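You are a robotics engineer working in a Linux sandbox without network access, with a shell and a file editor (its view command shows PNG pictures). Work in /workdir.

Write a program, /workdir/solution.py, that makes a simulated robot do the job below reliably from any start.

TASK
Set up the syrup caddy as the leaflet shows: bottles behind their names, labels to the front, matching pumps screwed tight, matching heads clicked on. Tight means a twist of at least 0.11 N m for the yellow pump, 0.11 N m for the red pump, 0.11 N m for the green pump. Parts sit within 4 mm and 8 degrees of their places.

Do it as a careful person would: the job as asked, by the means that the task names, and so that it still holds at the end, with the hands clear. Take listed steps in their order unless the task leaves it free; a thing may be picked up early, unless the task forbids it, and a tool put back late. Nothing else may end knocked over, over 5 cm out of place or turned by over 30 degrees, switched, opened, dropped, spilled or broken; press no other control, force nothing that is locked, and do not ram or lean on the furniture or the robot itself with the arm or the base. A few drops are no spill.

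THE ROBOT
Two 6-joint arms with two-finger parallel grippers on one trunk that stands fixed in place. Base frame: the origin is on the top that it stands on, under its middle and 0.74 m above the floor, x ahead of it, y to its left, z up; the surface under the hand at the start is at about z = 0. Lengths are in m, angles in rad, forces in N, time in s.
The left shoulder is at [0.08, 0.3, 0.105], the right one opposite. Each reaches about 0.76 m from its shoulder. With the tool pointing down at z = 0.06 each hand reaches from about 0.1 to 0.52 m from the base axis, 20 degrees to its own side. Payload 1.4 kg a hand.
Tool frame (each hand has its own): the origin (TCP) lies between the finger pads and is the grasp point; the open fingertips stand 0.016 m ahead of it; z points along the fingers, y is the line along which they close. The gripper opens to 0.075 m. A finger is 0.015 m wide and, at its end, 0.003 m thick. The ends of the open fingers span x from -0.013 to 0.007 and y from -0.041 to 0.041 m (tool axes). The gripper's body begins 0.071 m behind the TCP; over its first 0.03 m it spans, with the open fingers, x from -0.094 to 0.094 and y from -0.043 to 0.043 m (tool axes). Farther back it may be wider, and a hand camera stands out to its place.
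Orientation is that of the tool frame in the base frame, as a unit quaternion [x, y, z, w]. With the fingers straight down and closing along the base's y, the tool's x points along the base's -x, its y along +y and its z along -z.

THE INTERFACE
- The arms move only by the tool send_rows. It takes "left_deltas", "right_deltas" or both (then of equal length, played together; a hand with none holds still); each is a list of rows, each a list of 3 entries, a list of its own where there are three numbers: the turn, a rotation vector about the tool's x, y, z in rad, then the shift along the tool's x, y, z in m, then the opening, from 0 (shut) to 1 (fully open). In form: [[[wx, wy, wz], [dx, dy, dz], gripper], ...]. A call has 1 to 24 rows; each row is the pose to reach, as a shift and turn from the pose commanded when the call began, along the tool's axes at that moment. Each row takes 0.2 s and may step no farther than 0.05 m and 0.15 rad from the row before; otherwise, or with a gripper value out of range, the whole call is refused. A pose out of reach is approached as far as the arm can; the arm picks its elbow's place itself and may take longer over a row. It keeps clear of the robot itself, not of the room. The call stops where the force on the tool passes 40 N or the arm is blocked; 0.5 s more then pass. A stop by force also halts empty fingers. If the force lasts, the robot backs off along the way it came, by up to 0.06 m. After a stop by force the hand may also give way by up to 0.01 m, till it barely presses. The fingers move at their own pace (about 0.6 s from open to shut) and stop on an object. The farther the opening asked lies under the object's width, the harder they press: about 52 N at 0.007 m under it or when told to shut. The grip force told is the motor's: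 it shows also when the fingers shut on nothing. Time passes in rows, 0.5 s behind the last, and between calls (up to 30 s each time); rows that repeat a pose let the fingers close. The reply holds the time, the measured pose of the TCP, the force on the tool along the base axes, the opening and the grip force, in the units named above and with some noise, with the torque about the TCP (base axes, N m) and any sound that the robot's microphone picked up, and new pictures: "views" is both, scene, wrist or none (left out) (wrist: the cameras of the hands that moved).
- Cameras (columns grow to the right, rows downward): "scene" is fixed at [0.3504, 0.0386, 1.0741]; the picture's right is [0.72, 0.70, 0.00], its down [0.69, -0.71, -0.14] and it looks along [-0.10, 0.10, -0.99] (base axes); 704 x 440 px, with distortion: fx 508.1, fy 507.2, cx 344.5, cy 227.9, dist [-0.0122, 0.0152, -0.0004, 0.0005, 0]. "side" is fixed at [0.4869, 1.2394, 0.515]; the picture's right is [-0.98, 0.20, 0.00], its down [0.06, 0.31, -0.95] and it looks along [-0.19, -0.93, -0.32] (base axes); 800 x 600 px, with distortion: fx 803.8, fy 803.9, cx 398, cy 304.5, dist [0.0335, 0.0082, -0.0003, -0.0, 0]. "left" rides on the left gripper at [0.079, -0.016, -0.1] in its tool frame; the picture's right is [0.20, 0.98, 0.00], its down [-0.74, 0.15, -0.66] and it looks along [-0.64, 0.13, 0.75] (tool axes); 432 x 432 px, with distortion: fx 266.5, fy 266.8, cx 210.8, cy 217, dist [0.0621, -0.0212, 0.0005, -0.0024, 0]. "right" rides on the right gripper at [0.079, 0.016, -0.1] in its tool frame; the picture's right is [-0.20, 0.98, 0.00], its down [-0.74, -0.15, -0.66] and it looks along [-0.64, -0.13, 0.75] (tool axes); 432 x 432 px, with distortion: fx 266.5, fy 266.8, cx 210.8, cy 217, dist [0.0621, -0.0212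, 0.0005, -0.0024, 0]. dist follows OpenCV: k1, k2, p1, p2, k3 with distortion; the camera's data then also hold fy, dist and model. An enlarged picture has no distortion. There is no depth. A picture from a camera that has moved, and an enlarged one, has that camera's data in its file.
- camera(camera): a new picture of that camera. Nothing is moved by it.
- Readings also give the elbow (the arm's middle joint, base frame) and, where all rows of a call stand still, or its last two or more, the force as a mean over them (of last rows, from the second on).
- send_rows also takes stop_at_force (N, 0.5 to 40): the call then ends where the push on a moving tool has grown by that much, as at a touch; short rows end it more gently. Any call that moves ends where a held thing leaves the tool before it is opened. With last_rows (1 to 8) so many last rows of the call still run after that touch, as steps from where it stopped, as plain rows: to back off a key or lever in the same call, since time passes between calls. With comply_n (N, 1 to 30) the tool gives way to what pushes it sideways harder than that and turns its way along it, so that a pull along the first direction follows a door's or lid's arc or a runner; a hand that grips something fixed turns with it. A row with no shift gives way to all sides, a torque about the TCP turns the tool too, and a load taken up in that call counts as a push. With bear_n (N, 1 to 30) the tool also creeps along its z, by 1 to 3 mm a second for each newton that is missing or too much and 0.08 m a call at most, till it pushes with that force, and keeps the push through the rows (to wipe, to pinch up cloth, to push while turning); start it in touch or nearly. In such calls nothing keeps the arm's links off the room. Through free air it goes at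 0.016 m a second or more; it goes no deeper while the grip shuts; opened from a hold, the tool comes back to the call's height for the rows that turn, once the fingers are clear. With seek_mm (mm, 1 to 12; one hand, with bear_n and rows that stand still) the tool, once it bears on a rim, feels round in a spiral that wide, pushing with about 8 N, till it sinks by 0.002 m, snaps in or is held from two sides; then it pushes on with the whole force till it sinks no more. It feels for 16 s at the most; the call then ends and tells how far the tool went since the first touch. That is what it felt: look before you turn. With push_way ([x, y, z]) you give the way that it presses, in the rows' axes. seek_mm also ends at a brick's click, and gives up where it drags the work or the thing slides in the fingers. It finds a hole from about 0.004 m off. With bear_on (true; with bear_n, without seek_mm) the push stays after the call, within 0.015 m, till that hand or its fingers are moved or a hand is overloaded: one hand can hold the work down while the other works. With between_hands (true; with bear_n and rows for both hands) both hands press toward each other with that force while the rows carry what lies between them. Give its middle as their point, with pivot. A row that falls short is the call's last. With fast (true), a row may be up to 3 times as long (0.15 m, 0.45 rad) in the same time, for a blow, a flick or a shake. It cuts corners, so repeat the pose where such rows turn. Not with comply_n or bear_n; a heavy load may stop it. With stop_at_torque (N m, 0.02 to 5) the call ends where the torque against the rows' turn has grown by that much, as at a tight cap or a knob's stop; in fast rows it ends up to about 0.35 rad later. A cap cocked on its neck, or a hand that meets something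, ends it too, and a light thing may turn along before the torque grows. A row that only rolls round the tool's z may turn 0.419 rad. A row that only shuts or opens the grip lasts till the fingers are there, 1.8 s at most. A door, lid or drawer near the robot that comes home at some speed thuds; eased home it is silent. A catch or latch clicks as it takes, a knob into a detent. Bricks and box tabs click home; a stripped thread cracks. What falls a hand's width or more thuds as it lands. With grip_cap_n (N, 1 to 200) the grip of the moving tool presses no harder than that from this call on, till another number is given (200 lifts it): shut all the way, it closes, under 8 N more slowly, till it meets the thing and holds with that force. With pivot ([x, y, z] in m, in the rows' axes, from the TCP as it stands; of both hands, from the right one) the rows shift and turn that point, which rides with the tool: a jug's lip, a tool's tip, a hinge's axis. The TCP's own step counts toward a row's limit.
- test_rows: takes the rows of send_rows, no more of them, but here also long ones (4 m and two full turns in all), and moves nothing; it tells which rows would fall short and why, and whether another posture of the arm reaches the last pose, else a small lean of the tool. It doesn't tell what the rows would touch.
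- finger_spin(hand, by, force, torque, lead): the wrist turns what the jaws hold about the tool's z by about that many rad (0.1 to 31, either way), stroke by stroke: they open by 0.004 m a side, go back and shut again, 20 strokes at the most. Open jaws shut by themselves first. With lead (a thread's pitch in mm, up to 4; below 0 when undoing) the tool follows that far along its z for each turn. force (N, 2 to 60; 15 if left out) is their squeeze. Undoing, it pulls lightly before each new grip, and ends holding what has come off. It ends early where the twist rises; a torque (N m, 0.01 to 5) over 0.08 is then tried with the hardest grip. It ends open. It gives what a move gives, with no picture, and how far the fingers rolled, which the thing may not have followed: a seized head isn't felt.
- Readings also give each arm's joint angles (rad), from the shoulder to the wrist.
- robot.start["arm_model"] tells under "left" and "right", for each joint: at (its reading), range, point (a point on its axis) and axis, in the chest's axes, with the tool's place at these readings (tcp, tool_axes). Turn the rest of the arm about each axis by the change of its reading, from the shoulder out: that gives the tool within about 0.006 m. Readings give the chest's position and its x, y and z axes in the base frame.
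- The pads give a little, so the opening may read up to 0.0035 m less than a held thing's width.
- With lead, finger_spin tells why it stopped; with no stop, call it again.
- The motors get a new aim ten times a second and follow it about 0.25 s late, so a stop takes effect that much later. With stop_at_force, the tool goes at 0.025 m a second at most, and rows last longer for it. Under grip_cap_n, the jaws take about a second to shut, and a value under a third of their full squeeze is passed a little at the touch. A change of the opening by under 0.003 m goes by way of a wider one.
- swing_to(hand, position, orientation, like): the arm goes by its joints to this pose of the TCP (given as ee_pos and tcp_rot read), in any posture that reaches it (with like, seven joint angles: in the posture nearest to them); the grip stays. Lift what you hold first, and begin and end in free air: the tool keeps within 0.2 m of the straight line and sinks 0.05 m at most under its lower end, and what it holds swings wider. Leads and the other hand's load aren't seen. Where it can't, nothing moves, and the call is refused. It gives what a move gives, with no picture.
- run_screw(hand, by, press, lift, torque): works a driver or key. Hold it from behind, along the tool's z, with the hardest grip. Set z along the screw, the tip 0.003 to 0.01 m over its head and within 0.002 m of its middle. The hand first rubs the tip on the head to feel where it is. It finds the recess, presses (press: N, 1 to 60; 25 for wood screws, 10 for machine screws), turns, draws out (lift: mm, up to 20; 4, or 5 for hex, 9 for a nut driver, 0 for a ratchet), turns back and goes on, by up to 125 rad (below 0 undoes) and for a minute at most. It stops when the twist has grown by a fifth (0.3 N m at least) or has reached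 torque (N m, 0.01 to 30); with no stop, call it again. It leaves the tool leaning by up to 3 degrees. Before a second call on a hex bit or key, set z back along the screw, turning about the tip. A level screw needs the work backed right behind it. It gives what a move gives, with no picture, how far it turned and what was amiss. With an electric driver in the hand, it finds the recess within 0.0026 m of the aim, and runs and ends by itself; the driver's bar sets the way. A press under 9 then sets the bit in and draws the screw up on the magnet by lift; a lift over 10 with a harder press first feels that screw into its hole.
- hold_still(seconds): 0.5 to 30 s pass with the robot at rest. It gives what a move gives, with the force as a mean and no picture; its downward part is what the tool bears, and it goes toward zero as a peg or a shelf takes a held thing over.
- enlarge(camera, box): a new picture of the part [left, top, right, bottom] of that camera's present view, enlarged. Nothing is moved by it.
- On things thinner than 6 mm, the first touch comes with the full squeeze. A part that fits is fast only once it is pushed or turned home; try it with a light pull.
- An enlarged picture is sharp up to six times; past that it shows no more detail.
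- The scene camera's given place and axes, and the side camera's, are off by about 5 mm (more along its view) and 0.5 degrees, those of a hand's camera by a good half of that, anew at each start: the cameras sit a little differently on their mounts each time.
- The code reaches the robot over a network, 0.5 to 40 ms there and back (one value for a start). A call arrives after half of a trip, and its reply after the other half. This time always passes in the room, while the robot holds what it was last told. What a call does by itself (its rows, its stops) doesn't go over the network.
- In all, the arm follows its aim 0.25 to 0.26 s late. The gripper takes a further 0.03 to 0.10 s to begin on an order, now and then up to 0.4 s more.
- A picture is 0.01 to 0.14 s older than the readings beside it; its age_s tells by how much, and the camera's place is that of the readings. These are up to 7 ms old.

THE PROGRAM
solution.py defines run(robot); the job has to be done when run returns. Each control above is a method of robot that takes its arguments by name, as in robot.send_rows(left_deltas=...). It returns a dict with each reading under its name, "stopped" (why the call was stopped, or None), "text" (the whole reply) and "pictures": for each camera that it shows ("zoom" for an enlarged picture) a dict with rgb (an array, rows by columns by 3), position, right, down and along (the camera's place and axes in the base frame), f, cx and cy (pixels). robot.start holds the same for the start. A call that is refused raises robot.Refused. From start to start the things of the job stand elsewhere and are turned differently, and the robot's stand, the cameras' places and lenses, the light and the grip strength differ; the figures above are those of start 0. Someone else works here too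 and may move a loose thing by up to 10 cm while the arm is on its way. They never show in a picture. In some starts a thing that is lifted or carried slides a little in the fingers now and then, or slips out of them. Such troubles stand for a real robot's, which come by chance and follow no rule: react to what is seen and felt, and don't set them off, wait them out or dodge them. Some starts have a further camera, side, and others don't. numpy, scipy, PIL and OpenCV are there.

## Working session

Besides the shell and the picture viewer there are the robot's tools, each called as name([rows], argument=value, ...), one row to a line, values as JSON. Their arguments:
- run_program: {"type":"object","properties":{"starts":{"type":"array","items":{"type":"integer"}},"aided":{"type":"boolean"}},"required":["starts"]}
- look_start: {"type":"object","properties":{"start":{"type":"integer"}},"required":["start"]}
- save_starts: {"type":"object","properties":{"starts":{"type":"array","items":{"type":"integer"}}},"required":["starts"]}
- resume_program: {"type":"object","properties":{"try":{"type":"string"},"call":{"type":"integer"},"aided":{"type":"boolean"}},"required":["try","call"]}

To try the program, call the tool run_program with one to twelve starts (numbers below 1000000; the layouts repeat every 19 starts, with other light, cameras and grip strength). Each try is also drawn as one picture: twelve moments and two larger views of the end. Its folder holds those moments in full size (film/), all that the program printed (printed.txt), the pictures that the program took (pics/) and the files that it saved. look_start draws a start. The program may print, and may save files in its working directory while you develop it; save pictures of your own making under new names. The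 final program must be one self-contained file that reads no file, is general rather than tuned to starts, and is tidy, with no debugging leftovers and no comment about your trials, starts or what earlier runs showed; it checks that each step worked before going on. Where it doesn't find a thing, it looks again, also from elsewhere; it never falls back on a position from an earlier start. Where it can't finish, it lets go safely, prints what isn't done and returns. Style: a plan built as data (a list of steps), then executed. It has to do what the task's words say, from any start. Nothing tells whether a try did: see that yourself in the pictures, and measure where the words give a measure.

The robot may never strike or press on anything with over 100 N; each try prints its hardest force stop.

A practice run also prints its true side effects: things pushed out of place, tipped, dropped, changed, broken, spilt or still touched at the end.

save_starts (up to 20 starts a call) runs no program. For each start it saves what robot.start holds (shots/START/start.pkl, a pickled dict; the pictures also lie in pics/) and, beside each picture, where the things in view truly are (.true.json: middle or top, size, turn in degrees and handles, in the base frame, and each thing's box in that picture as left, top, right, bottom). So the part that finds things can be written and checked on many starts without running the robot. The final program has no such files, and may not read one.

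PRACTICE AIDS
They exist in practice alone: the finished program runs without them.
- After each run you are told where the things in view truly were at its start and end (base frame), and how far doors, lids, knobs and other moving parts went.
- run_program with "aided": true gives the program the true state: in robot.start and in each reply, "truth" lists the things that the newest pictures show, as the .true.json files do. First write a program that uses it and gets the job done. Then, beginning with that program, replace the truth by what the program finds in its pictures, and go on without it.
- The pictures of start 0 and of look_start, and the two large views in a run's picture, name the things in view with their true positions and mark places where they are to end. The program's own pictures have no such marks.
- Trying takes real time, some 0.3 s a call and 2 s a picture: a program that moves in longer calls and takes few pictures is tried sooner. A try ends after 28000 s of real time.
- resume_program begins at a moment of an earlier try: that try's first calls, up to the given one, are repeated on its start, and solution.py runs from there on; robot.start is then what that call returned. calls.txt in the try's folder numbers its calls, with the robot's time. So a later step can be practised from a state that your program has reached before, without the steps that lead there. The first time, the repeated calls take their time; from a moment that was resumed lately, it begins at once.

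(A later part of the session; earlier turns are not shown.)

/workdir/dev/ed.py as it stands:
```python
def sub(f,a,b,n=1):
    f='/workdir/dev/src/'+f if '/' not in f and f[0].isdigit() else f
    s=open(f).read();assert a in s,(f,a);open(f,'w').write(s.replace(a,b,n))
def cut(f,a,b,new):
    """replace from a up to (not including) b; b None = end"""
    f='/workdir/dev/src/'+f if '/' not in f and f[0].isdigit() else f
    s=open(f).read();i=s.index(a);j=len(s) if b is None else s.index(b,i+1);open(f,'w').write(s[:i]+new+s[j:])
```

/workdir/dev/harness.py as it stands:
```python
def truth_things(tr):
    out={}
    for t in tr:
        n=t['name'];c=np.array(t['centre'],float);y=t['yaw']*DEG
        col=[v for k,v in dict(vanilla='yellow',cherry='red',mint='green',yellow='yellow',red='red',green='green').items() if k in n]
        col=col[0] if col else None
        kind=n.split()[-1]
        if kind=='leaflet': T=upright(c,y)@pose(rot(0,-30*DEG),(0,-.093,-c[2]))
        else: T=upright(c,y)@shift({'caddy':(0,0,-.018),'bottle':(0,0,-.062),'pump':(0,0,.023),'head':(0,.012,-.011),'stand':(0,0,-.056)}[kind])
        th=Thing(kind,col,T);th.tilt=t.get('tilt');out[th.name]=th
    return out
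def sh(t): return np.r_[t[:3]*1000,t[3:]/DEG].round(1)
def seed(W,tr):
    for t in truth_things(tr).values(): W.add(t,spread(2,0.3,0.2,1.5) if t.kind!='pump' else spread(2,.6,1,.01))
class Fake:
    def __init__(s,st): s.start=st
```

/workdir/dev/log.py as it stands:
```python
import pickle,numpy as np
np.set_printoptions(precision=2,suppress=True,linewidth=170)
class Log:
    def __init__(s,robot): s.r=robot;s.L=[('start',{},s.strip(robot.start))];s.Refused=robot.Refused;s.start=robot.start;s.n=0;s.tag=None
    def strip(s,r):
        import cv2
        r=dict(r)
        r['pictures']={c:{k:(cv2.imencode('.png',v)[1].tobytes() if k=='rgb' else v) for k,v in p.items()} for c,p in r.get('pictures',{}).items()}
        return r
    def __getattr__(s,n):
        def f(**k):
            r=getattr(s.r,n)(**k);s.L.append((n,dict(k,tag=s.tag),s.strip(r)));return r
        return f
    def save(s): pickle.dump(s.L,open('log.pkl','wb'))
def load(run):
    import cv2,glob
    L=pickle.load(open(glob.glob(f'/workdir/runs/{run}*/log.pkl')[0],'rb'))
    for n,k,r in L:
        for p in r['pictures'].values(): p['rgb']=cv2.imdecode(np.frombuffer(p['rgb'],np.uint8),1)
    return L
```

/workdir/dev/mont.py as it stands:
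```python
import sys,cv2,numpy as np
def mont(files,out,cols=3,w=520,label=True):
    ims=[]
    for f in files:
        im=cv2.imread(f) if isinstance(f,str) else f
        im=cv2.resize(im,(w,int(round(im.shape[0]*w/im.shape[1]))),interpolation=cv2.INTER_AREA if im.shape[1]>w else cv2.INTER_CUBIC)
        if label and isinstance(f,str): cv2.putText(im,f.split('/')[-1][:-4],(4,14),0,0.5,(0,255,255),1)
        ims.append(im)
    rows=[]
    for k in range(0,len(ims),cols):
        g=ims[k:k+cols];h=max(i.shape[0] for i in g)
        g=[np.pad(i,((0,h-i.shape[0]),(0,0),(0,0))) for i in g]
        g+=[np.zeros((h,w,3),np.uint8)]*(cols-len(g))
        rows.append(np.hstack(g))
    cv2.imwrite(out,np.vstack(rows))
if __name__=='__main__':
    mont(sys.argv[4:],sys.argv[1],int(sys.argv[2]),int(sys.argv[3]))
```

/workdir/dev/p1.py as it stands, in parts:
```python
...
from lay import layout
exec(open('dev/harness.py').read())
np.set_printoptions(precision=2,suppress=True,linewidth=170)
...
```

run_program(starts=[50,51,52,53,54,55,56,57,58,59,60,63], aided=true)

```text
start 50: the program ran to its end; ended at 818 s after 525 calls; force stops 0; side effects: none; picture: runs/022_start50/film.png
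truly, at the start (base frame, m): small vanilla bottle middle [0.48, 0.287, 0.062], turned -92.0 degrees; small cherry bottle middle [0.441, 0.043, 0.062], turned -128.0 degrees; small mint bottle middle [0.559, 0.165, 0.062], turned -134.0 degrees; yellow pump middle [0.242, -0.122, 0.089], turned -139.0 degrees; yellow pump head middle [0.151, 0.059, 0.011], turned -178.0 degrees; red pump middle [0.335, -0.04, 0.089], turned -139.0 degrees; red pump head middle [0.113, -0.002, 0.011], turned -133.0 degrees; green pump middle [0.289, -0.081, 0.089], turned -139.0 degrees; green pump head middle [0.137, -0.097, 0.011], turned -142.0 degrees; pump stand middle [0.289, -0.081, 0.056], turned -139.0 degrees; syrup caddy middle [0.315, 0.145, 0.018], turned -135.0 degrees; syrup leaflet middle [0.501, -0.192, 0.133], turned -132.0 degrees
truly, at the end (base frame, m): small vanilla bottle middle [0.378, 0.209, 0.071], turned -137.0 degrees; small cherry bottle middle [0.315, 0.145, 0.071], turned -137.0 degrees; small mint bottle middle [0.251, 0.081, 0.071], turned -137.0 degrees; yellow pump middle [0.378, 0.209, 0.096], turned -92.0 degrees; yellow pump head middle [0.37, 0.217, 0.165], turned -135.0 degrees; red pump middle [0.315, 0.145, 0.096], turned -122.0 degrees; red pump head middle [0.306, 0.153, 0.165], turned -135.0 degrees; green pump middle [0.251, 0.081, 0.096], turned -125.0 degrees; green pump head middle [0.242, 0.09, 0.165], turned -135.0 degrees; syrup leaflet middle [0.501, -0.192, 0.133], turned -132.0 degrees
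The caddy is set up.

start 51: the program ran to its end; ended at 920 s after 560 calls; force stops 1, the hardest at 40 N; side effects: none; picture: runs/022_start51/film.png
truly, at the start (base frame, m): small vanilla bottle middle [0.461, 0.224, 0.062], turned 54.0 degrees; small cherry bottle middle [0.398, 0.124, 0.062], turned -46.0 degrees; small mint bottle middle [0.495, 0.395, 0.062], turned -120.0 degrees; yellow pump middle [0.225, -0.07, 0.089], turned -127.0 degrees; yellow pump head middle [0.164, 0.114, 0.011], turned -56.0 degrees; red pump middle [0.3, 0.028, 0.089], turned -127.0 degrees; red pump head middle [0.067, 0.049, 0.011], turned -117.0 degrees; green pump middle [0.262, -0.021, 0.089], turned -127.0 degrees; green pump head middle [0.124, 0.002, 0.011], turned 77.0 degrees; syrup caddy middle [0.315, 0.216, 0.018], turned -135.0 degrees; syrup leaflet middle [0.463, -0.088, 0.133], turned -136.0 degrees; pump stand middle [0.262, -0.021, 0.056], turned -127.0 degrees
truly, at the end (base frame, m): small vanilla bottle middle [0.378, 0.28, 0.071], turned -136.0 degrees; small cherry bottle middle [0.315, 0.216, 0.071], turned -138.0 degrees; small mint bottle middle [0.251, 0.152, 0.071], turned -137.0 degrees; yellow pump middle [0.378, 0.28, 0.096], turned -61.0 degrees; yellow pump head middle [0.37, 0.288, 0.165], turned -134.0 degrees; red pump middle [0.315, 0.216, 0.096], turned -94.0 degrees; red pump head middle [0.306, 0.224, 0.165], turned -135.0 degrees; green pump middle [0.251, 0.152, 0.096], turned -123.0 degrees; green pump head middle [0.243, 0.16, 0.165], turned -135.0 degrees; syrup leaflet middle [0.459, -0.063, 0.133], turned -141.0 degrees; pump stand middle [0.262, -0.021, 0.056], turned -127.0 degrees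; syrup caddy middle [0.315, 0.216, 0.018], turned -135.0 degrees
Could not get the red head within reach: the right arm was stopped: stopped in row 11 (right hand): the force on the tool passed its limit at 40 N (the readings are from after the stop); the commanded pose is now the measured one. 27
Could not get the red head within reach: the right arm fell short of a pose. 46
The caddy is set up.

start 52: the program ran to its end; ended at 979 s after 640 calls; force stops 0; side effects: none; picture: runs/022_start52/film.png
truly, at the start (base frame, m): small vanilla bottle middle [0.387, 0.355, 0.062], turned -57.0 degrees; small cherry bottle middle [0.483, 0.088, 0.062], turned -23.0 degrees; small mint bottle middle [0.503, 0.195, 0.062], turned -78.0 degrees; yellow pump middle [0.352, -0.101, 0.089], turned -128.0 degrees; yellow pump head middle [0.222, 0.19, 0.011], turned 109.0 degrees; red pump middle [0.428, -0.003, 0.089], turned -128.0 degrees; red pump head middle [0.215, -0.013, 0.011], turned -93.0 degrees; green pump middle [0.39, -0.052, 0.089], turned -128.0 degrees; green pump head middle [0.111, -0.045, 0.011], turned -130.0 degrees; syrup caddy middle [0.35, 0.18, 0.018], turned -135.0 degrees; pump stand middle [0.39, -0.052, 0.056], turned -128.0 degrees; syrup leaflet middle [0.606, -0.086, 0.133], turned -134.0 degrees
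truly, at the end (base frame, m): small vanilla bottle middle [0.414, 0.243, 0.071], turned -136.0 degrees; small cherry bottle middle [0.35, 0.18, 0.071], turned -138.0 degrees; small mint bottle middle [0.287, 0.117, 0.071], turned -137.0 degrees; yellow pump middle [0.352, -0.103, 0.089], turned -129.0 degrees; yellow pump head middle [0.222, 0.19, 0.011], turned 109.0 degrees; red pump middle [0.35, 0.18, 0.096], turned -122.0 degrees; red pump head middle [0.342, 0.189, 0.165], turned -135.0 degrees; green pump middle [0.287, 0.117, 0.096], turned -122.0 degrees; green pump head middle [0.278, 0.125, 0.165], turned -135.0 degrees; pump stand middle [0.39, -0.052, 0.056], turned -128.0 degrees
Could not put the yellow pump into its bottle: the yellow bottle is not where it was thought to be. 166
Could not put the red pump into its bottle: the left arm does not reach that far. 193
Could not put the green pump into its bottle: the green bottle is not where it was thought to be. 225
Could not put the yellow pump into its bottle: the yellow bottle is not where it was thought to be. 257
Could not put the red pump into its bottle: the red bottle is not where it was thought to be. 289
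Could not put the yellow pump into its bottle: the yellow bottle is not where it was thought to be. 415
Could not put the yellow pump into its bottle: the yellow bottle is not where it was thought to be. 539
Not done: put the yellow pump into its bottle; screw the yellow pump tight; click the yellow head on.

start 53: the program ran to its end; ended at 888 s after 565 calls; force stops 0; side effects: none; picture: runs/022_start53/film.png
truly, at the start (base frame, m): small vanilla bottle middle [0.379, 0.327, 0.062], turned -131.0 degrees; small cherry bottle middle [0.449, 0.057, 0.062], turned 37.0 degrees; small mint bottle middle [0.538, 0.132, 0.062], turned -34.0 degrees; yellow pump middle [0.304, -0.113, 0.089], turned -142.0 degrees; yellow pump head middle [0.096, 0.072, 0.011], turned -161.0 degrees; red pump middle [0.402, -0.037, 0.089], turned -142.0 degrees; red pump head middle [0.104, -0.051, 0.011], turned -81.0 degrees; green pump middle [0.353, -0.075, 0.089], turned -142.0 degrees; green pump head middle [0.019, -0.106, 0.011], turned -166.0 degrees; syrup caddy middle [0.279, 0.11, 0.018], turned -135.0 degrees; pump stand middle [0.353, -0.075, 0.056], turned -142.0 degrees; syrup leaflet middle [0.526, -0.16, 0.133], turned -137.0 degrees
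truly, at the end (base frame, m): small vanilla bottle middle [0.343, 0.173, 0.071], turned -138.0 degrees; small cherry bottle middle [0.279, 0.11, 0.071], turned -138.0 degrees; small mint bottle middle [0.216, 0.046, 0.071], turned -137.0 degrees; yellow pump middle [0.343, 0.173, 0.096], turned -123.0 degrees; yellow pump head middle [0.096, 0.072, 0.011], turned -161.0 degrees; red pump middle [0.279, 0.11, 0.096], turned -138.0 degrees; red pump head middle [0.271, 0.118, 0.165], turned -135.0 degrees; green pump middle [0.216, 0.046, 0.096], turned -152.0 degrees; green pump head middle [0.207, 0.054, 0.165], turned -135.0 degrees; syrup leaflet middle [0.526, -0.16, 0.133], turned -137.0 degrees; pump stand middle [0.353, -0.075, 0.056], turned -142.0 degrees
Could not click the yellow head on: it found no way there; nothing moved. 442
Could not click the yellow head on: the left arm fell short of a pose. 516
Could not click the yellow head on: the left arm fell short of a pose. 531
Could not click the yellow head on: the left arm fell short of a pose. 546
Not done: click the yellow head on.

start 54: the program crashed; ended at 1371 s after 760 calls; force stops 0; side effects: none; picture: runs/022_start54/film.png
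truly, at the start (base frame, m): small vanilla bottle middle [0.37, 0.387, 0.062], turned -118.0 degrees; small cherry bottle middle [0.448, 0.099, 0.062], turned -124.0 degrees; small mint bottle middle [0.496, 0.276, 0.062], turned 38.0 degrees; yellow pump middle [0.242, -0.026, 0.089], turned -163.0 degrees; yellow pump head middle [0.093, 0.162, 0.011], turned 26.0 degrees; red pump middle [0.36, 0.01, 0.089], turned -163.0 degrees; red pump head middle [0.072, 0.092, 0.011], turned -154.0 degrees; green pump middle [0.301, -0.008, 0.089], turned -163.0 degrees; green pump head middle [0.144, -0.111, 0.011], turned -129.0 degrees; syrup caddy middle [0.279, 0.18, 0.018], turned -135.0 degrees; pump stand middle [0.301, -0.008, 0.056], turned -163.0 degrees; syrup leaflet middle [0.544, -0.075, 0.133], turned -131.0 degrees
truly, at the end (base frame, m): small vanilla bottle middle [0.343, 0.244, 0.071], turned -137.0 degrees; small cherry bottle middle [0.279, 0.181, 0.071], turned -137.0 degrees; small mint bottle middle [0.216, 0.117, 0.071], turned -138.0 degrees; yellow pump middle [0.343, 0.244, 0.096], turned -120.0 degrees; yellow pump head middle [0.335, 0.252, 0.165], turned -135.0 degrees; red pump middle [0.279, 0.181, 0.096], turned -152.0 degrees; red pump head middle [0.271, 0.189, 0.165], turned -135.0 degrees; green pump middle [0.216, 0.117, 0.096], turned -153.0 degrees; green pump head middle [0.339, -0.409, 0.011], turned 136.0 degrees; peg board middle [-0.35, -0.605, 0.014], turned -135.0 degrees
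Could not click the green head on: the left arm was stopped: stopped in row 18 (left hand): the held thing left the tool; the commanded pose is now the measured one. 448
While clearing up: the left arm fell short of a pose.
Could not get the green head within reach: the green head has not been found. 457
Could not get the green head within reach: the green head has not been found. 518
Could not get the green head within reach: the green head has not been found. 561
Could not click the green head on: the green head has not been found. 608
Could not click the green head on: the green head has not been found. 660
Could not click the green head on: the green head has not been found. 709
r t in watched];s=_look(W,arm,watched,focus);tr=truth_things(W.robot.L[n][2].get('truth') or [])
                                                                                                          ~~~~~~~~~~~~^^^^^^^^^^^^^^^^^^^^^^^^^^^^^^^^^^^^
  File "solution.py", line 2202, in truth_things
    else: T=upright(c,y)@shift({'caddy':(0,0,-.018),'bottle':(0,0,-.062),'pump':(0,0,.023),'head':(0,.012,-.011),'stand':(0,0,-.056)}[kind])
                               ~~~~~~~~~~~~~~~~~~~~~~~~~~~~~~~~~~~~~~~~~~~~~~~~~~~~~~~~~~~~~~~~~~~~~~~~~~~~~~~~~~~~~~~~~~~~~~~~~~~~~~^^^^^^
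KeyError: 'board'

Traceback (most recent call last):
  File "solution.py", line 2231, in run
    tr=truth_things(robot.camera(camera='scene').get('truth') or [])
  File "solution.py", line 2202, in truth_things
    else: T=upright(c,y)@shift({'caddy':(0,0,-.018),'bottle':(0,0,-.062),'pump':(0,0,.023),'head':(0,.012,-.011),'stand':(0,0,-.056)}[kind])
                               ~~~~~~~~~~~~~~~~~~~~~~~~~~~~~~~~~~~~~~~~~~~~~~~~~~~~~~~~~~~~~~~~~~~~~~~~~~~~~~~~~~~~~~~~~~~~~~~~~~~~~~^^^^^^
KeyError: 'board'

start 55: the program ran to its end; ended at 923 s after 614 calls; force stops 0; side effects: none; picture: runs/022_start55/film.png
truly, at the start (base frame, m): small vanilla bottle middle [0.456, 0.37, 0.062], turned -103.0 degrees; small cherry bottle middle [0.429, 0.167, 0.062], turned 34.0 degrees; small mint bottle middle [0.584, 0.257, 0.062], turned -100.0 degrees; yellow pump middle [0.298, -0.023, 0.089], turned -113.0 degrees; yellow pump head middle [0.115, 0.18, 0.011], turned -178.0 degrees; red pump middle [0.347, 0.091, 0.089], turned -113.0 degrees; red pump head middle [0.07, 0.076, 0.011], turned -94.0 degrees; green pump middle [0.322, 0.034, 0.089], turned -113.0 degrees; green pump head middle [0.158, -0.078, 0.011], turned -108.0 degrees; syrup caddy middle [0.315, 0.216, 0.018], turned -135.0 degrees; pump stand middle [0.322, 0.034, 0.056], turned -113.0 degrees; syrup leaflet middle [0.561, -0.038, 0.133], turned -137.0 degrees
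truly, at the end (base frame, m): small vanilla bottle middle [0.379, 0.279, 0.071], turned -136.0 degrees; small cherry bottle middle [0.315, 0.215, 0.071], turned -136.0 degrees; small mint bottle middle [0.251, 0.151, 0.071], turned -136.0 degrees; yellow pump middle [0.379, 0.279, 0.096], turned -60.0 degrees; yellow pump head middle [0.37, 0.287, 0.165], turned -135.0 degrees; red pump middle [0.315, 0.215, 0.096], turned -92.0 degrees; red pump head middle [0.306, 0.224, 0.165], turned -135.0 degrees; green pump middle [0.251, 0.151, 0.096], turned -107.0 degrees; green pump head middle [0.243, 0.16, 0.165], turned -135.0 degrees; syrup caddy middle [0.315, 0.216, 0.018], turned -135.0 degrees
Could not stand the red bottle behind its name: the left arm was stopped: stopped in row 12 (left hand): the held thing left the tool; the commanded pose is now the measured one. 140
Could not look the caddy over: the left arm fell short of a pose. 595
The caddy is set up.

start 56: the program ran to its end; ended at 829 s after 517 calls; force stops 0; side effects: none; picture: runs/022_start56/film.png
truly, at the start (base frame, m): small vanilla bottle middle [0.48, 0.379, 0.062], turned 86.0 degrees; small cherry bottle middle [0.403, 0.157, 0.062], turned -118.0 degrees; small mint bottle middle [0.569, 0.209, 0.062], turned 179.0 degrees; yellow pump middle [0.259, -0.042, 0.089], turned -142.0 degrees; yellow pump head middle [0.182, 0.1, 0.011], turned -157.0 degrees; red pump middle [0.356, 0.035, 0.089], turned -142.0 degrees; red pump head middle [0.05, 0.106, 0.011], turned -125.0 degrees; green pump middle [0.307, -0.004, 0.089], turned -142.0 degrees; green pump head middle [0.134, -0.047, 0.011], turned -123.0 degrees; syrup caddy middle [0.315, 0.216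, 0.018], turned -135.0 degrees; pump stand middle [0.307, -0.004, 0.056], turned -142.0 degrees; syrup leaflet middle [0.535, -0.057, 0.133], turned -133.0 degrees
truly, at the end (base frame, m): small vanilla bottle middle [0.379, 0.279, 0.071], turned -137.0 degrees; small cherry bottle middle [0.315, 0.216, 0.071], turned -137.0 degrees; small mint bottle middle [0.251, 0.152, 0.071], turned -137.0 degrees; yellow pump middle [0.379, 0.279, 0.096], turned -92.0 degrees; yellow pump head middle [0.37, 0.288, 0.165], turned -135.0 degrees; red pump middle [0.315, 0.216, 0.096], turned -124.0 degrees; red pump head middle [0.306, 0.224, 0.165], turned -135.0 degrees; green pump middle [0.251, 0.152, 0.096], turned -123.0 degrees; green pump head middle [0.242, 0.16, 0.165], turned -135.0 degrees; pump stand middle [0.307, -0.004, 0.056], turned -142.0 degrees
Could not click the yellow head on: the yellow head is not where it was thought to be. 400
The caddy is set up.

start 57: the program crashed; ended at 1432 s after 908 calls; force stops 0; side effects: none; picture: runs/022_start57/film.png
truly, at the start (base frame, m): small vanilla bottle middle [0.407, 0.279, 0.062], turned 78.0 degrees; small cherry bottle middle [0.424, 0.051, 0.062], turned -137.0 degrees; small mint bottle middle [0.497, 0.243, 0.062], turned -151.0 degrees; yellow pump middle [0.232, -0.161, 0.089], turned -130.0 degrees; yellow pump head middle [0.109, 0.015, 0.011], turned -149.0 degrees; red pump middle [0.312, -0.066, 0.089], turned -130.0 degrees; red pump head middle [0.156, -0.101, 0.011], turned -93.0 degrees; green pump middle [0.272, -0.113, 0.089], turned -130.0 degrees; green pump head middle [0.027, -0.116, 0.011], turned -126.0 degrees; syrup caddy middle [0.279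, 0.11, 0.018], turned -135.0 degrees; pump stand middle [0.272, -0.113, 0.056], turned -130.0 degrees; syrup leaflet middle [0.524, -0.146, 0.133], turned -141.0 degrees
truly, at the end (base frame, m): small vanilla bottle middle [0.425, 0.163, 0.025], turned -135.0 degrees; small cherry bottle middle [0.279, 0.11, 0.071], turned -136.0 degrees; small mint bottle middle [0.216, 0.046, 0.071], turned -137.0 degrees; yellow pump middle [0.232, -0.161, 0.089], turned -130.0 degrees; yellow pump head middle [0.109, 0.015, 0.011], turned -149.0 degrees; red pump middle [0.279, 0.11, 0.096], turned -120.0 degrees; red pump head middle [0.271, 0.119, 0.165], turned -135.0 degrees; green pump middle [0.216, 0.046, 0.096], turned -122.0 degrees; green pump head middle [0.207, 0.054, 0.165], turned -134.0 degrees; syrup caddy middle [0.279, 0.11, 0.018], turned -135.0 degrees; pump stand middle [0.272, -0.113, 0.056], turned -130.0 degrees; syrup leaflet middle [0.524, -0.146, 0.133], turned -141.0 degrees; spacer sleeve middle [-0.297, -0.622, 0.055], turned -135.0 degrees
Could not stand the yellow bottle behind its name: the yellow bottle is not where it was thought to be. 52
Could not stand the yellow bottle behind its name: the yellow bottle has not been found. 189
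Could not stand the yellow bottle behind its name: the yellow bottle is not where it was thought to be. 228
Could not stand the yellow bottle behind its name: the yellow bottle has not been found. 288
Could not look the caddy over: the yellow bottle has not been found. 656
Could not look the caddy over: the yellow bottle has not been found. 761
Could not look the caddy over: the yellow bottle has not been found. 880
 t in watched];s=_look(W,arm,watched,focus);tr=truth_things(W.robot.L[n][2].get('truth') or [])
                                                                                                          ~~~~~~~~~~~~^^^^^^^^^^^^^^^^^^^^^^^^^^^^^^^^^^^^
  File "solution.py", line 2202, in truth_things
    else: T=upright(c,y)@shift({'caddy':(0,0,-.018),'bottle':(0,0,-.062),'pump':(0,0,.023),'head':(0,.012,-.011),'stand':(0,0,-.056)}[kind])
                               ~~~~~~~~~~~~~~~~~~~~~~~~~~~~~~~~~~~~~~~~~~~~~~~~~~~~~~~~~~~~~~~~~~~~~~~~~~~~~~~~~~~~~~~~~~~~~~~~~~~~~~^^^^^^
KeyError: 'sleeve'

Traceback (most recent call last):
  File "solution.py", line 2231, in run
    tr=truth_things(robot.camera(camera='scene').get('truth') or [])
  File "solution.py", line 2202, in truth_things
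    else: T=upright(c,y)@shift({'caddy':(0,0,-.018),'bottle':(0,0,-.062),'pump':(0,0,.023),'head':(0,.012,-.011),'stand':(0,0,-.056)}[kind])
                               ~~~~~~~~~~~~~~~~~~~~~~~~~~~~~~~~~~~~~~~~~~~~~~~~~~~~~~~~~~~~~~~~~~~~~~~~~~~~~~~~~~~~~~~~~~~~~~~~~~~~~~^^^^^^
KeyError: 'sleeve'

start 58: the program crashed; ended at 1246 s after 815 calls; force stops 0; side effects: none; picture: runs/022_start58/film.png
truly, at the start (base frame, m): small vanilla bottle middle [0.118, -0.078, 0.062], turned -7.0 degrees; small cherry bottle middle [0.279, -0.014, 0.062], turned 17.0 degrees; small mint bottle middle [0.129, 0.062, 0.062], turned 86.0 degrees; yellow pump middle [0.583, -0.22, 0.089], turned -28.0 degrees; yellow pump head middle [0.41, -0.309, 0.011], turned -41.0 degrees; red pump middle [0.474, -0.161, 0.089], turned -28.0 degrees; red pump head middle [0.34, -0.372, 0.011], turned -14.0 degrees; green pump middle [0.528, -0.19, 0.089], turned -28.0 degrees; green pump head middle [0.44, -0.454, 0.011], turned -2.0 degrees; pump stand middle [0.528, -0.19, 0.056], turned -28.0 degrees; syrup caddy middle [0.279, -0.18, 0.018], turned -45.0 degrees; syrup leaflet middle [0.562, 0.076, 0.133], turned -45.0 degrees
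truly, at the end (base frame, m): small vanilla bottle middle [0.216, -0.117, 0.071], turned -45.0 degrees; small cherry bottle middle [0.279, -0.18, 0.071], turned -47.0 degrees; small mint bottle middle [0.343, -0.244, 0.071], turned -47.0 degrees; yellow pump middle [0.825, -0.252, 0.015], turned -95.0 degrees; yellow pump head middle [0.41, -0.309, 0.011], turned -41.0 degrees; red pump middle [0.279, -0.18, 0.096], turned -19.0 degrees; red pump head middle [0.271, -0.189, 0.165], turned -45.0 degrees; green pump middle [0.343, -0.244, 0.096], turned -32.0 degrees; green pump head middle [0.335, -0.252, 0.165], turned -45.0 degrees; scrap tray middle [-0.293, 0.605, 0.014], turned -45.0 degrees
Could not put the yellow pump into its bottle: the yellow bottle is not where it was thought to be. 149
Could not screw the red pump tight: the right arm fell short of a pose. 250
Could not put the yellow pump into its bottle: the yellow bottle is not where it was thought to be. 366
Could not put the yellow pump into its bottle: the yellow pump has not been found. 441
Could not put the yellow pump into its bottle: the yellow pump has not been found. 487
Could not look the caddy over: the yellow pump has not been found. 663
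Could not look the caddy over: the yellow pump has not been found. 767
or t in watched];s=_look(W,arm,watched,focus);tr=truth_things(W.robot.L[n][2].get('truth') or [])
                                                                                                          ~~~~~~~~~~~~^^^^^^^^^^^^^^^^^^^^^^^^^^^^^^^^^^^^
  File "solution.py", line 2202, in truth_things
    else: T=upright(c,y)@shift({'caddy':(0,0,-.018),'bottle':(0,0,-.062),'pump':(0,0,.023),'head':(0,.012,-.011),'stand':(0,0,-.056)}[kind])
                               ~~~~~~~~~~~~~~~~~~~~~~~~~~~~~~~~~~~~~~~~~~~~~~~~~~~~~~~~~~~~~~~~~~~~~~~~~~~~~~~~~~~~~~~~~~~~~~~~~~~~~~^^^^^^
KeyError: 'tray'

Traceback (most recent call last):
  File "solution.py", line 2231, in run
    tr=truth_things(robot.camera(camera='scene').get('truth') or [])
  File "solution.py", line 2202, in truth_things
    else: T=upright(c,y)@shift({'caddy':(0,0,-.018),'bottle':(0,0,-.062),'pump':(0,0,.023),'head':(0,.012,-.011),'stand':(0,0,-.056)}[kind])
                               ~~~~~~~~~~~~~~~~~~~~~~~~~~~~~~~~~~~~~~~~~~~~~~~~~~~~~~~~~~~~~~~~~~~~~~~~~~~~~~~~~~~~~~~~~~~~~~~~~~~~~~^^^^^^
KeyError: 'tray'

start 59: the program ran to its end; ended at 864 s after 536 calls; force stops 0; side effects: none; picture: runs/022_start59/film.png
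truly, at the start (base frame, m): small vanilla bottle middle [0.379, 0.367, 0.062], turned -47.0 degrees; small cherry bottle middle [0.438, 0.103, 0.062], turned 100.0 degrees; small mint bottle middle [0.541, 0.237, 0.062], turned 51.0 degrees; yellow pump middle [0.294, -0.071, 0.089], turned -164.0 degrees; yellow pump head middle [0.121, 0.098, 0.011], turned -131.0 degrees; red pump middle [0.413, -0.036, 0.089], turned -164.0 degrees; red pump head middle [0.158, 0.008, 0.011], turned 80.0 degrees; green pump middle [0.354, -0.054, 0.089], turned -164.0 degrees; green pump head middle [0.108, -0.056, 0.011], turned -107.0 degrees; syrup caddy middle [0.315, 0.145, 0.018], turned -135.0 degrees; pump stand middle [0.354, -0.054, 0.056], turned -164.0 degrees; syrup leaflet middle [0.566, -0.127, 0.133], turned -136.0 degrees
truly, at the end (base frame, m): small vanilla bottle middle [0.378, 0.209, 0.071], turned -138.0 degrees; small cherry bottle middle [0.315, 0.144, 0.071], turned -136.0 degrees; small mint bottle middle [0.251, 0.081, 0.071], turned -137.0 degrees; yellow pump middle [0.378, 0.209, 0.096], turned -122.0 degrees; yellow pump head middle [0.37, 0.217, 0.165], turned -135.0 degrees; red pump middle [0.315, 0.144, 0.096], turned -151.0 degrees; red pump head middle [0.307, 0.153, 0.165], turned -135.0 degrees; green pump middle [0.251, 0.081, 0.096], turned -163.0 degrees; green pump head middle [0.243, 0.09, 0.165], turned -135.0 degrees
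The caddy is set up.

start 60: the program ran to its end; ended at 874 s after 580 calls; force stops 0; side effects: none; picture: runs/022_start60/film.png
truly, at the start (base frame, m): small vanilla bottle middle [0.439, 0.37, 0.062], turned -128.0 degrees; small cherry bottle middle [0.464, 0.176, 0.062], turned -19.0 degrees; small mint bottle middle [0.535, 0.275, 0.062], turned -151.0 degrees; yellow pump middle [0.255, -0.03, 0.089], turned -143.0 degrees; yellow pump head middle [0.148, 0.216, 0.011], turned -152.0 degrees; red pump middle [0.354, 0.045, 0.089], turned -143.0 degrees; red pump head middle [0.103, 0.143, 0.011], turned -122.0 degrees; green pump middle [0.304, 0.007, 0.089], turned -143.0 degrees; green pump head middle [0.153, -0.048, 0.011], turned -131.0 degrees; syrup caddy middle [0.315, 0.216, 0.018], turned -135.0 degrees; pump stand middle [0.304, 0.007, 0.056], turned -143.0 degrees; syrup leaflet middle [0.562, -0.025, 0.133], turned -127.0 degrees
truly, at the end (base frame, m): small vanilla bottle middle [0.378, 0.279, 0.071], turned -137.0 degrees; small cherry bottle middle [0.315, 0.216, 0.071], turned -137.0 degrees; small mint bottle middle [0.251, 0.152, 0.071], turned -137.0 degrees; yellow pump middle [0.378, 0.279, 0.096], turned -92.0 degrees; yellow pump head middle [0.37, 0.288, 0.165], turned -135.0 degrees; red pump middle [0.315, 0.216, 0.096], turned -121.0 degrees; red pump head middle [0.306, 0.224, 0.165], turned -135.0 degrees; green pump middle [0.251, 0.152, 0.096], turned -137.0 degrees; green pump head middle [0.242, 0.16, 0.165], turned -135.0 degrees; syrup caddy middle [0.315, 0.216, 0.018], turned -135.0 degrees; pump stand middle [0.304, 0.007, 0.056], turned -143.0 degrees
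The caddy is set up.

start 63: the program ran to its end; ended at 812 s after 575 calls; force stops 0; side effects: none; picture: runs/022_start63/film.png
truly, at the start (base frame, m): small vanilla bottle middle [0.378, 0.469, 0.062], turned 34.0 degrees; small cherry bottle middle [0.445, 0.194, 0.062], turned -154.0 degrees; small mint bottle middle [0.473, 0.304, 0.062], turned 44.0 degrees; yellow pump middle [0.278, 0.043, 0.089], turned -153.0 degrees; yellow pump head middle [0.132, 0.237, 0.011], turned -172.0 degrees; red pump middle [0.388, 0.099, 0.089], turned -153.0 degrees; red pump head middle [0.117, 0.089, 0.011], turned -122.0 degrees; green pump middle [0.333, 0.071, 0.089], turned -153.0 degrees; green pump head middle [0.189, -0.04, 0.011], turned -147.0 degrees; syrup caddy middle [0.279, 0.251, 0.018], turned -135.0 degrees; pump stand middle [0.333, 0.071, 0.056], turned -153.0 degrees; syrup leaflet middle [0.495, -0.065, 0.133], turned -139.0 degrees
truly, at the end (base frame, m): small vanilla bottle middle [0.343, 0.315, 0.071], turned -138.0 degrees; small cherry bottle middle [0.28, 0.251, 0.071], turned -136.0 degrees; small mint bottle middle [0.216, 0.187, 0.071], turned -138.0 degrees; yellow pump middle [0.343, 0.315, 0.096], turned -105.0 degrees; yellow pump head middle [0.132, 0.237, 0.011], turned -172.0 degrees; red pump middle [0.28, 0.251, 0.096], turned -138.0 degrees; red pump head middle [0.271, 0.259, 0.165], turned -135.0 degrees; green pump middle [0.216, 0.187, 0.096], turned -137.0 degrees; green pump head middle [0.207, 0.196, 0.165], turned -135.0 degrees
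Could not find everything: the right arm fell short of a pose. 7
Could not get the yellow head within reach: no hand can take the yellow head. 46
Could not get the yellow head within reach: no hand can take the yellow head. 58
Could not get the yellow head within reach: no hand can take the yellow head. 70
Could not get the yellow head within reach: no hand can take the yellow head. 82
Could not click the yellow head on: no hand can take the yellow head to its place. 467
Could not click the yellow head on: no hand can take the yellow head to its place. 543
Could not click the yellow head on: no hand can take the yellow head to its place. 551
Could not click the yellow head on: no hand can take the yellow head to its place. 559
Not done: click the yellow head on.
```

```bash
cd /workdir/runs; grep -n -B7 -m2 TROUBLE 022_start52/say.txt | cut -c1-230; echo; grep -n -B5 -m1 TROUBLE 022_start58/say.txt | cut -c1-230; cat ../dev/replay.py
```

```text
53- #151 [-0.1 -0.5 0.3] c91 s80 rb69 yb50 gp94 rp55 yp98 rh93 f95 | gb[0.78 0.81 0.81 0.81] d[0 0.3 0.6 -0.1 0.1 1 ] e[-3.2 -3.9 0.4 -1.2]
54-STEP put the yellow pump into its bottle 152
55- #154 [1.2 1 -0.6] s49 gp95 f98 | yp[0.88 0.88 0.88 0.88] d[-0.1 0.3 -0.4 -0.2 0 -0 ] e[-5.3 -5.3 0.2 -179.9]
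56- #157 [0.5 0.2 -0.3] s77 gp93 f95 | yp[0.94 0.95 0.95 0.95] d[0.2 -0.3 0.1 -0 0.1 0 ] e[-5.4 -5.1 0.2 -180 ]
57- #162 [-0.9 -0.5 -0.2] s100 gp92 f96 | yp[0.93 0.93 0.93 0.93] d[-0.3 -0.1 0.1 -0.1 0.2 0.1] e[-4.9 -4.6 -0.5 75.9]
58- #164 [0 -0 -0] f98 | yp[0.93 0.93 0.92 0.93] d[-0.1 -0.1 0.1 0 0 -0 ] e[-2 -4.4 0.6 75.6] yb[0.18 0.36 0.36 0.36] d[0 -0 0 -0 -0 0] e[-3.2 -4.3 0.1 -0.9]
59- #165 [0 0 -0] f98 | yp[0.93 0.93 0.91] d[-0 0 0.1 0 0 -0 ] e[-1.9 -4.4 0.6 75.6] yb[0.15 0.36 0.36 0.36] d[0 -0 0 -0 -0 0] e[-3.2 -4.3 0.1 -0.9]
60:TROUBLE the yellow bottle is not where it was thought to be
61- #169 [0.6 0.8 -0.3] s100 gp95 f98 | yp[0.90 0.90 0.90 0.90] d[-0 0 0 0 0 0] e[-5.3 -5.3 0.4 75 ]
62-STEP put the red pump into its bottle 183
63- #186 [-1.7 0.5 -0.3] s47 gp91 f95 | rp[0.26 0.90 0.89 0.89] d[-0.1 1.5 -0.9 1 3 0 ] e[-3.9 -5 -0.9 179.9]
64- #189 [0.2 -1.3 0.3] s65 gp83 f97 | rp[0.71 0.93 0.92 0.93] d[-1 -0.8 1.4 0.8 0.1 -0 ] e[-4.1 -5.9 0.5 -180 ]
65:TROUBLE the left arm does not reach that far

"""replay RUN look-numbers...: runs the run's own solution.py against its log and draws the looks"""
import sys,pickle,glob,cv2,numpy as np,os
from log import load
from mont import mont
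class End(BaseException): pass
class Replay:
    class Refused(Exception): pass
    def __init__(s,L,stop): s.L,s.i,s.start,s.stop=L,0,L[0][2],stop
    def __getattr__(s,n):
        def f(**k):
            s.i+=1
            if s.i>min(s.stop,len(s.L)-1): raise End
            if s.L[s.i][0]!=n: print('DIVERGED at',s.i,n,s.L[s.i][0]);raise End
            return s.L[s.i][2]
        return f
def draw(G,fit,view,k=2):
    im=cv2.resize(view.rgb[:,:,::-1],None,fx=k,fy=k,interpolation=cv2.INTER_CUBIC)
    im=(255*(im/255.)**0.7).astype(np.uint8)
    for fit,b in [(f,b) for f in fit for b in f.batches]:
        if b['view'] is not view: continue
        u=view.pixels(fit.camera,b['points']);ok=(b['like']>0.35)&(abs(b['miss'])<3*b['noise'])
        for p,o in zip(u,ok): cv2.circle(im,tuple(((p+.5)*k-.5).round().astype(int)),2,(255,255,0) if o else (255,0,255),-1)
    return im
def replay(run,wanted,hook=None,src=None,stop=None):
    L=load(run);G={'__name__':'x'};exec(compile(open(src or glob.glob(f'/workdir/runs/{run}*/solution.py')[0]).read(),'sol','exec'),G)
    G['Log'].save=lambda s:None;R=Replay(L,stop or max(wanted)+1);ims=[];fits=[]
    F=G['Fit'];init=F.__init__
    def init2(s,views,*a,**k): init(s,views,*a,**k);s.views=views;fits.append(s)
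    F.__init__=init2;obs=G['World'].look
    def obs2(W,arm,*a,**k):
        fits.clear();r=obs(W,arm,*a,**k)
        if R.i in wanted:
            shown=[fits[0]]+[max([f for f in fits if list(f.support)==[t.name]],key=lambda f:f.merit+.07*(f.reach==.05)) for t in (a[0] if a else [])]
            for v in fits[0].views[-1 if os.environ.get('Z') else 0:]:
                im=draw(G,shown,v);cv2.putText(im,str(R.i),(8,40),0,1.2,(0,255,255),2);ims.append(im)
            if hook: hook(G,W,R,shown,arm.camera,fits[0].views)
        return r
    G['World'].look=obs2;cwd=os.getcwd();os.makedirs('/tmp/rp',exist_ok=True);os.chdir('/tmp/rp')
    try: G['run'](R)
    except End: pass
    os.chdir(cwd);return ims
def show(G,W,R,fits,eye,views):
    tr=G['truth_things'](R.L[R.i][2].get('truth') or [])
    print(R.i,'err',(np.array([a.errors[:6]+a.errors[6:] for a in W.arms if a.camera is eye])*57.3).round(1))
    for n,t in tr.items():
        if n in W.things and n!='leaflet' and any(n in f.support for f in fits): print('    ',n,G['sh'](G['twist'](t.at,W.things[n].at)))
if __name__=='__main__':
    ims=replay(sys.argv[1],[int(a) for a in sys.argv[2:]],show)
    if ims: mont(ims,'/workdir/dev/m.png',min(len(ims),4 if len(ims)>6 else 3 if len(ims)>4 else 2),400 if len(ims)>6 else 520 if len(ims)>4 else 600)grep: 022_start58/say.txt: No such file or directory
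```

```bash
cd /workdir/dev; python3 - <<'E'
from ed import *
sub('harness.py',"        if kind=='leaflet':","        if kind not in('leaflet','caddy','bottle','pump','head','stand'): continue\n        if kind=='leaflet':")
E
python3 replay.py 022_start52 164 189 | head -20; sed -n 189,194p ../runs/022_start52/calls.txt | cut -c1-200; ls ../runs/022_start58 ../runs/022_start58/pics | head -12
```

```text
164 err [[ 0.1  0.6 -0.1 -2.6 -2.2  1.1]]
     yellow bottle [-3.2 -4.3  0.1  0.3  0.  -0.9]
     yellow pump [-2.  -4.4  0.6 -0.3 -0.9 75.6]
Could not put the yellow pump into its bottle: the yellow bottle is not where it was thought to be. 166
189 err [[ 0.   0.5 -0.3 -2.3 -2.2  1.3]]
     red pump [  -4.1   -5.9    0.5   -0.4   -0.3 -180. ]
     green pump [ -4.6  -5.6  -0.3   0.2   0.4 179.9]
     stand [ -3.3  -6.2  -0.1  -1.4   0.7 180. ]
189 282.3 s enlarge
190 284.1 s send_rows
191 285.7 s send_rows
192 287.0 s send_rows
193 290.8 s send_rows
194 292.6 s send_rows
../runs/022_start58:
calls.txt
film
film.png
pics
printed.txt
solution.py

../runs/022_start58/pics:
000_left.json
000_left.png
000_right.json
```

View /workdir/dev/m.png

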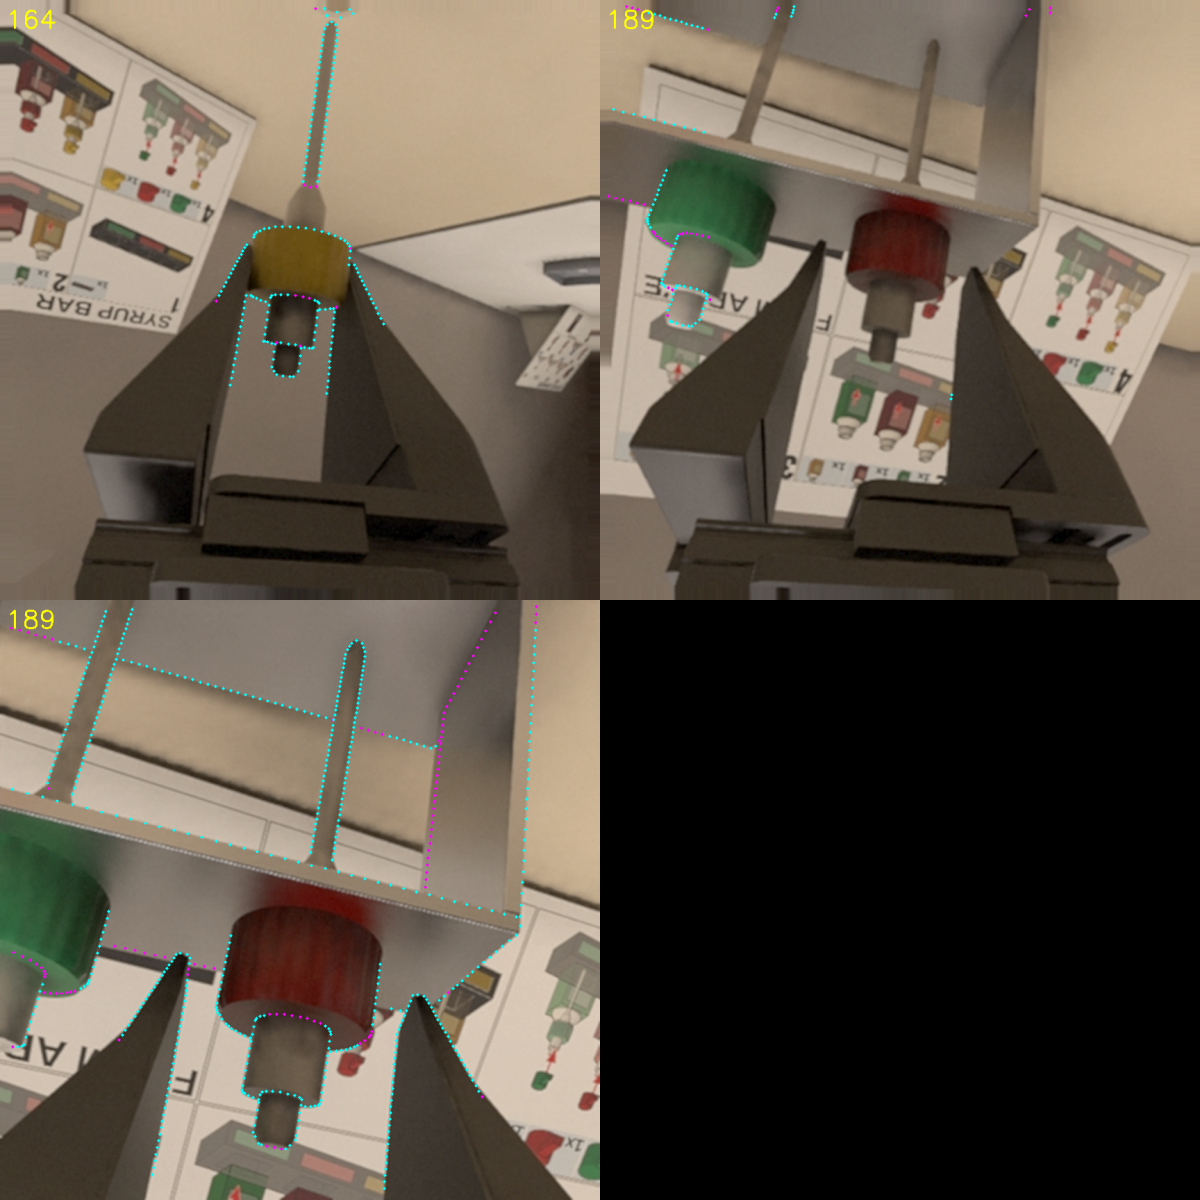

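```bash
cd /workdir/runs; sed -n 36,60p 022_start57/calls.txt | cut -c1-60 | tr '\n' ';'; ls 022_start57/pics | grep png | sed -n 20,40p | tr '\n' ' '; cd ../dev; python3 mont.py m.png 4 380 $(ls ../runs/022_start57/pics/*.png | awk -F/ '{n=substr($5,1,3)+0; if(n>=38&&n<=58 && $5!~/zoom/) print}') 
```

```text
36 74.5 s send_rows;37 74.5 s camera;38 74.6 s enlarge;39 76.5 s send_rows;40 78.0 s send_rows;41 79.5 s send_rows;42 80.9 s send_rows;43 82.7 s send_rows;44 82.7 s camera;45 82.8 s enlarge;46 88.6 s send_rows;47 90.1 s send_rows;48 90.1 s camera;49 90.2 s enlarge;50 90.6 s camera;51 90.7 s enlarge;52 92.6 s send_rows;53 98.2 s send_rows;54 99.9 s send_rows;55 99.9 s camera;56 100.0 s enlarge;57 103.0 s send_rows;58 104.1 s send_rows;59 106.4 s send_rows;60 111.9 s send_rows;027_zoom.png 030_left.png 031_zoom.png 035_left.png 036_zoom.png 040_left.png 041_zoom.png 044_left.png 045_zoom.png 052_left.png 053_zoom.png 057_left.png 058_zoom.png 059_left.png 060_zoom.png 065_left.png 066_zoom.png 074_scene.png 075_zoom.png 076_zoom.png 077_zoom.png 
```

View /workdir/dev/m.png

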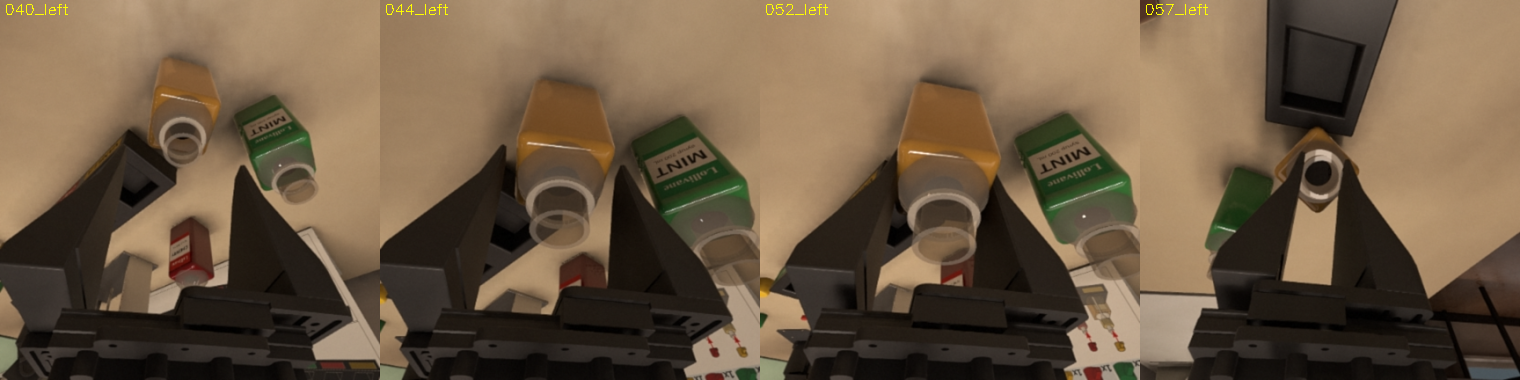

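```bash
cd /workdir/runs; cat 022_start57/pics/057_left.json | head -c 400; echo; ls 022_start54/pics | grep -v zoom | grep png | awk '{n=substr($1,1,3)+0; if(n>440&&n<560) printf "%s ",$1}'; sed -n 440,458p 022_start54/calls.txt | tr '\n' ';'; cd ../dev; python3 mont.py m.png 3 520 ../runs/022_start57/pics/0{58_zoom,65_left,74_scene}.png ../runs/022_start58/film/0[456]*.png
```

```text
{"position": [0.3034, 0.1139, 0.2237], "right": [-0.8542, 0.5179, -0.047], "down": [0.3403, 0.625, 0.7026], "along": [0.3932, 0.5841, -0.71], "f": 266.5, "cx": 210.8, "cy": 217.0, "fy": 266.8, "dist": [0.0621, -0.0212, 0.0005, -0.0024, 0], "model": "radial", "age_s": 0.042}
449_left.png 453_left.png 456_left.png 463_left.png 466_left.png 472_left.png 481_left.png 484_left.png 487_left.png 492_left.png 496_scene.png 505_scene.png 513_scene.png 520_right.png 523_right.png 526_right.png 529_right.png 530_right.png 533_left.png 534_left.png 537_right.png 538_right.png 542_left.png 543_left.png 545_left.png 546_left.png 550_right.png 551_right.png 553_right.png 554_right.png 557_left.png 558_left.png 440 756.1 s camera;441 756.1 s enlarge;442 757.9 s send_rows;443 758.8 s send_rows;444 760.5 s send_rows;445 760.6 s camera;446 760.6 s enlarge;447 764.9 s send_rows;448 770.4 s send_rows;449 770.4 s camera;450 770.5 s enlarge;451 770.5 s enlarge;452 770.6 s enlarge;453 770.6 s enlarge;454 770.7 s enlarge;455 778.6 s send_rows;456 779.4 s swing_to;457 783.8 s send_rows;458 783.8 s camera;
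```

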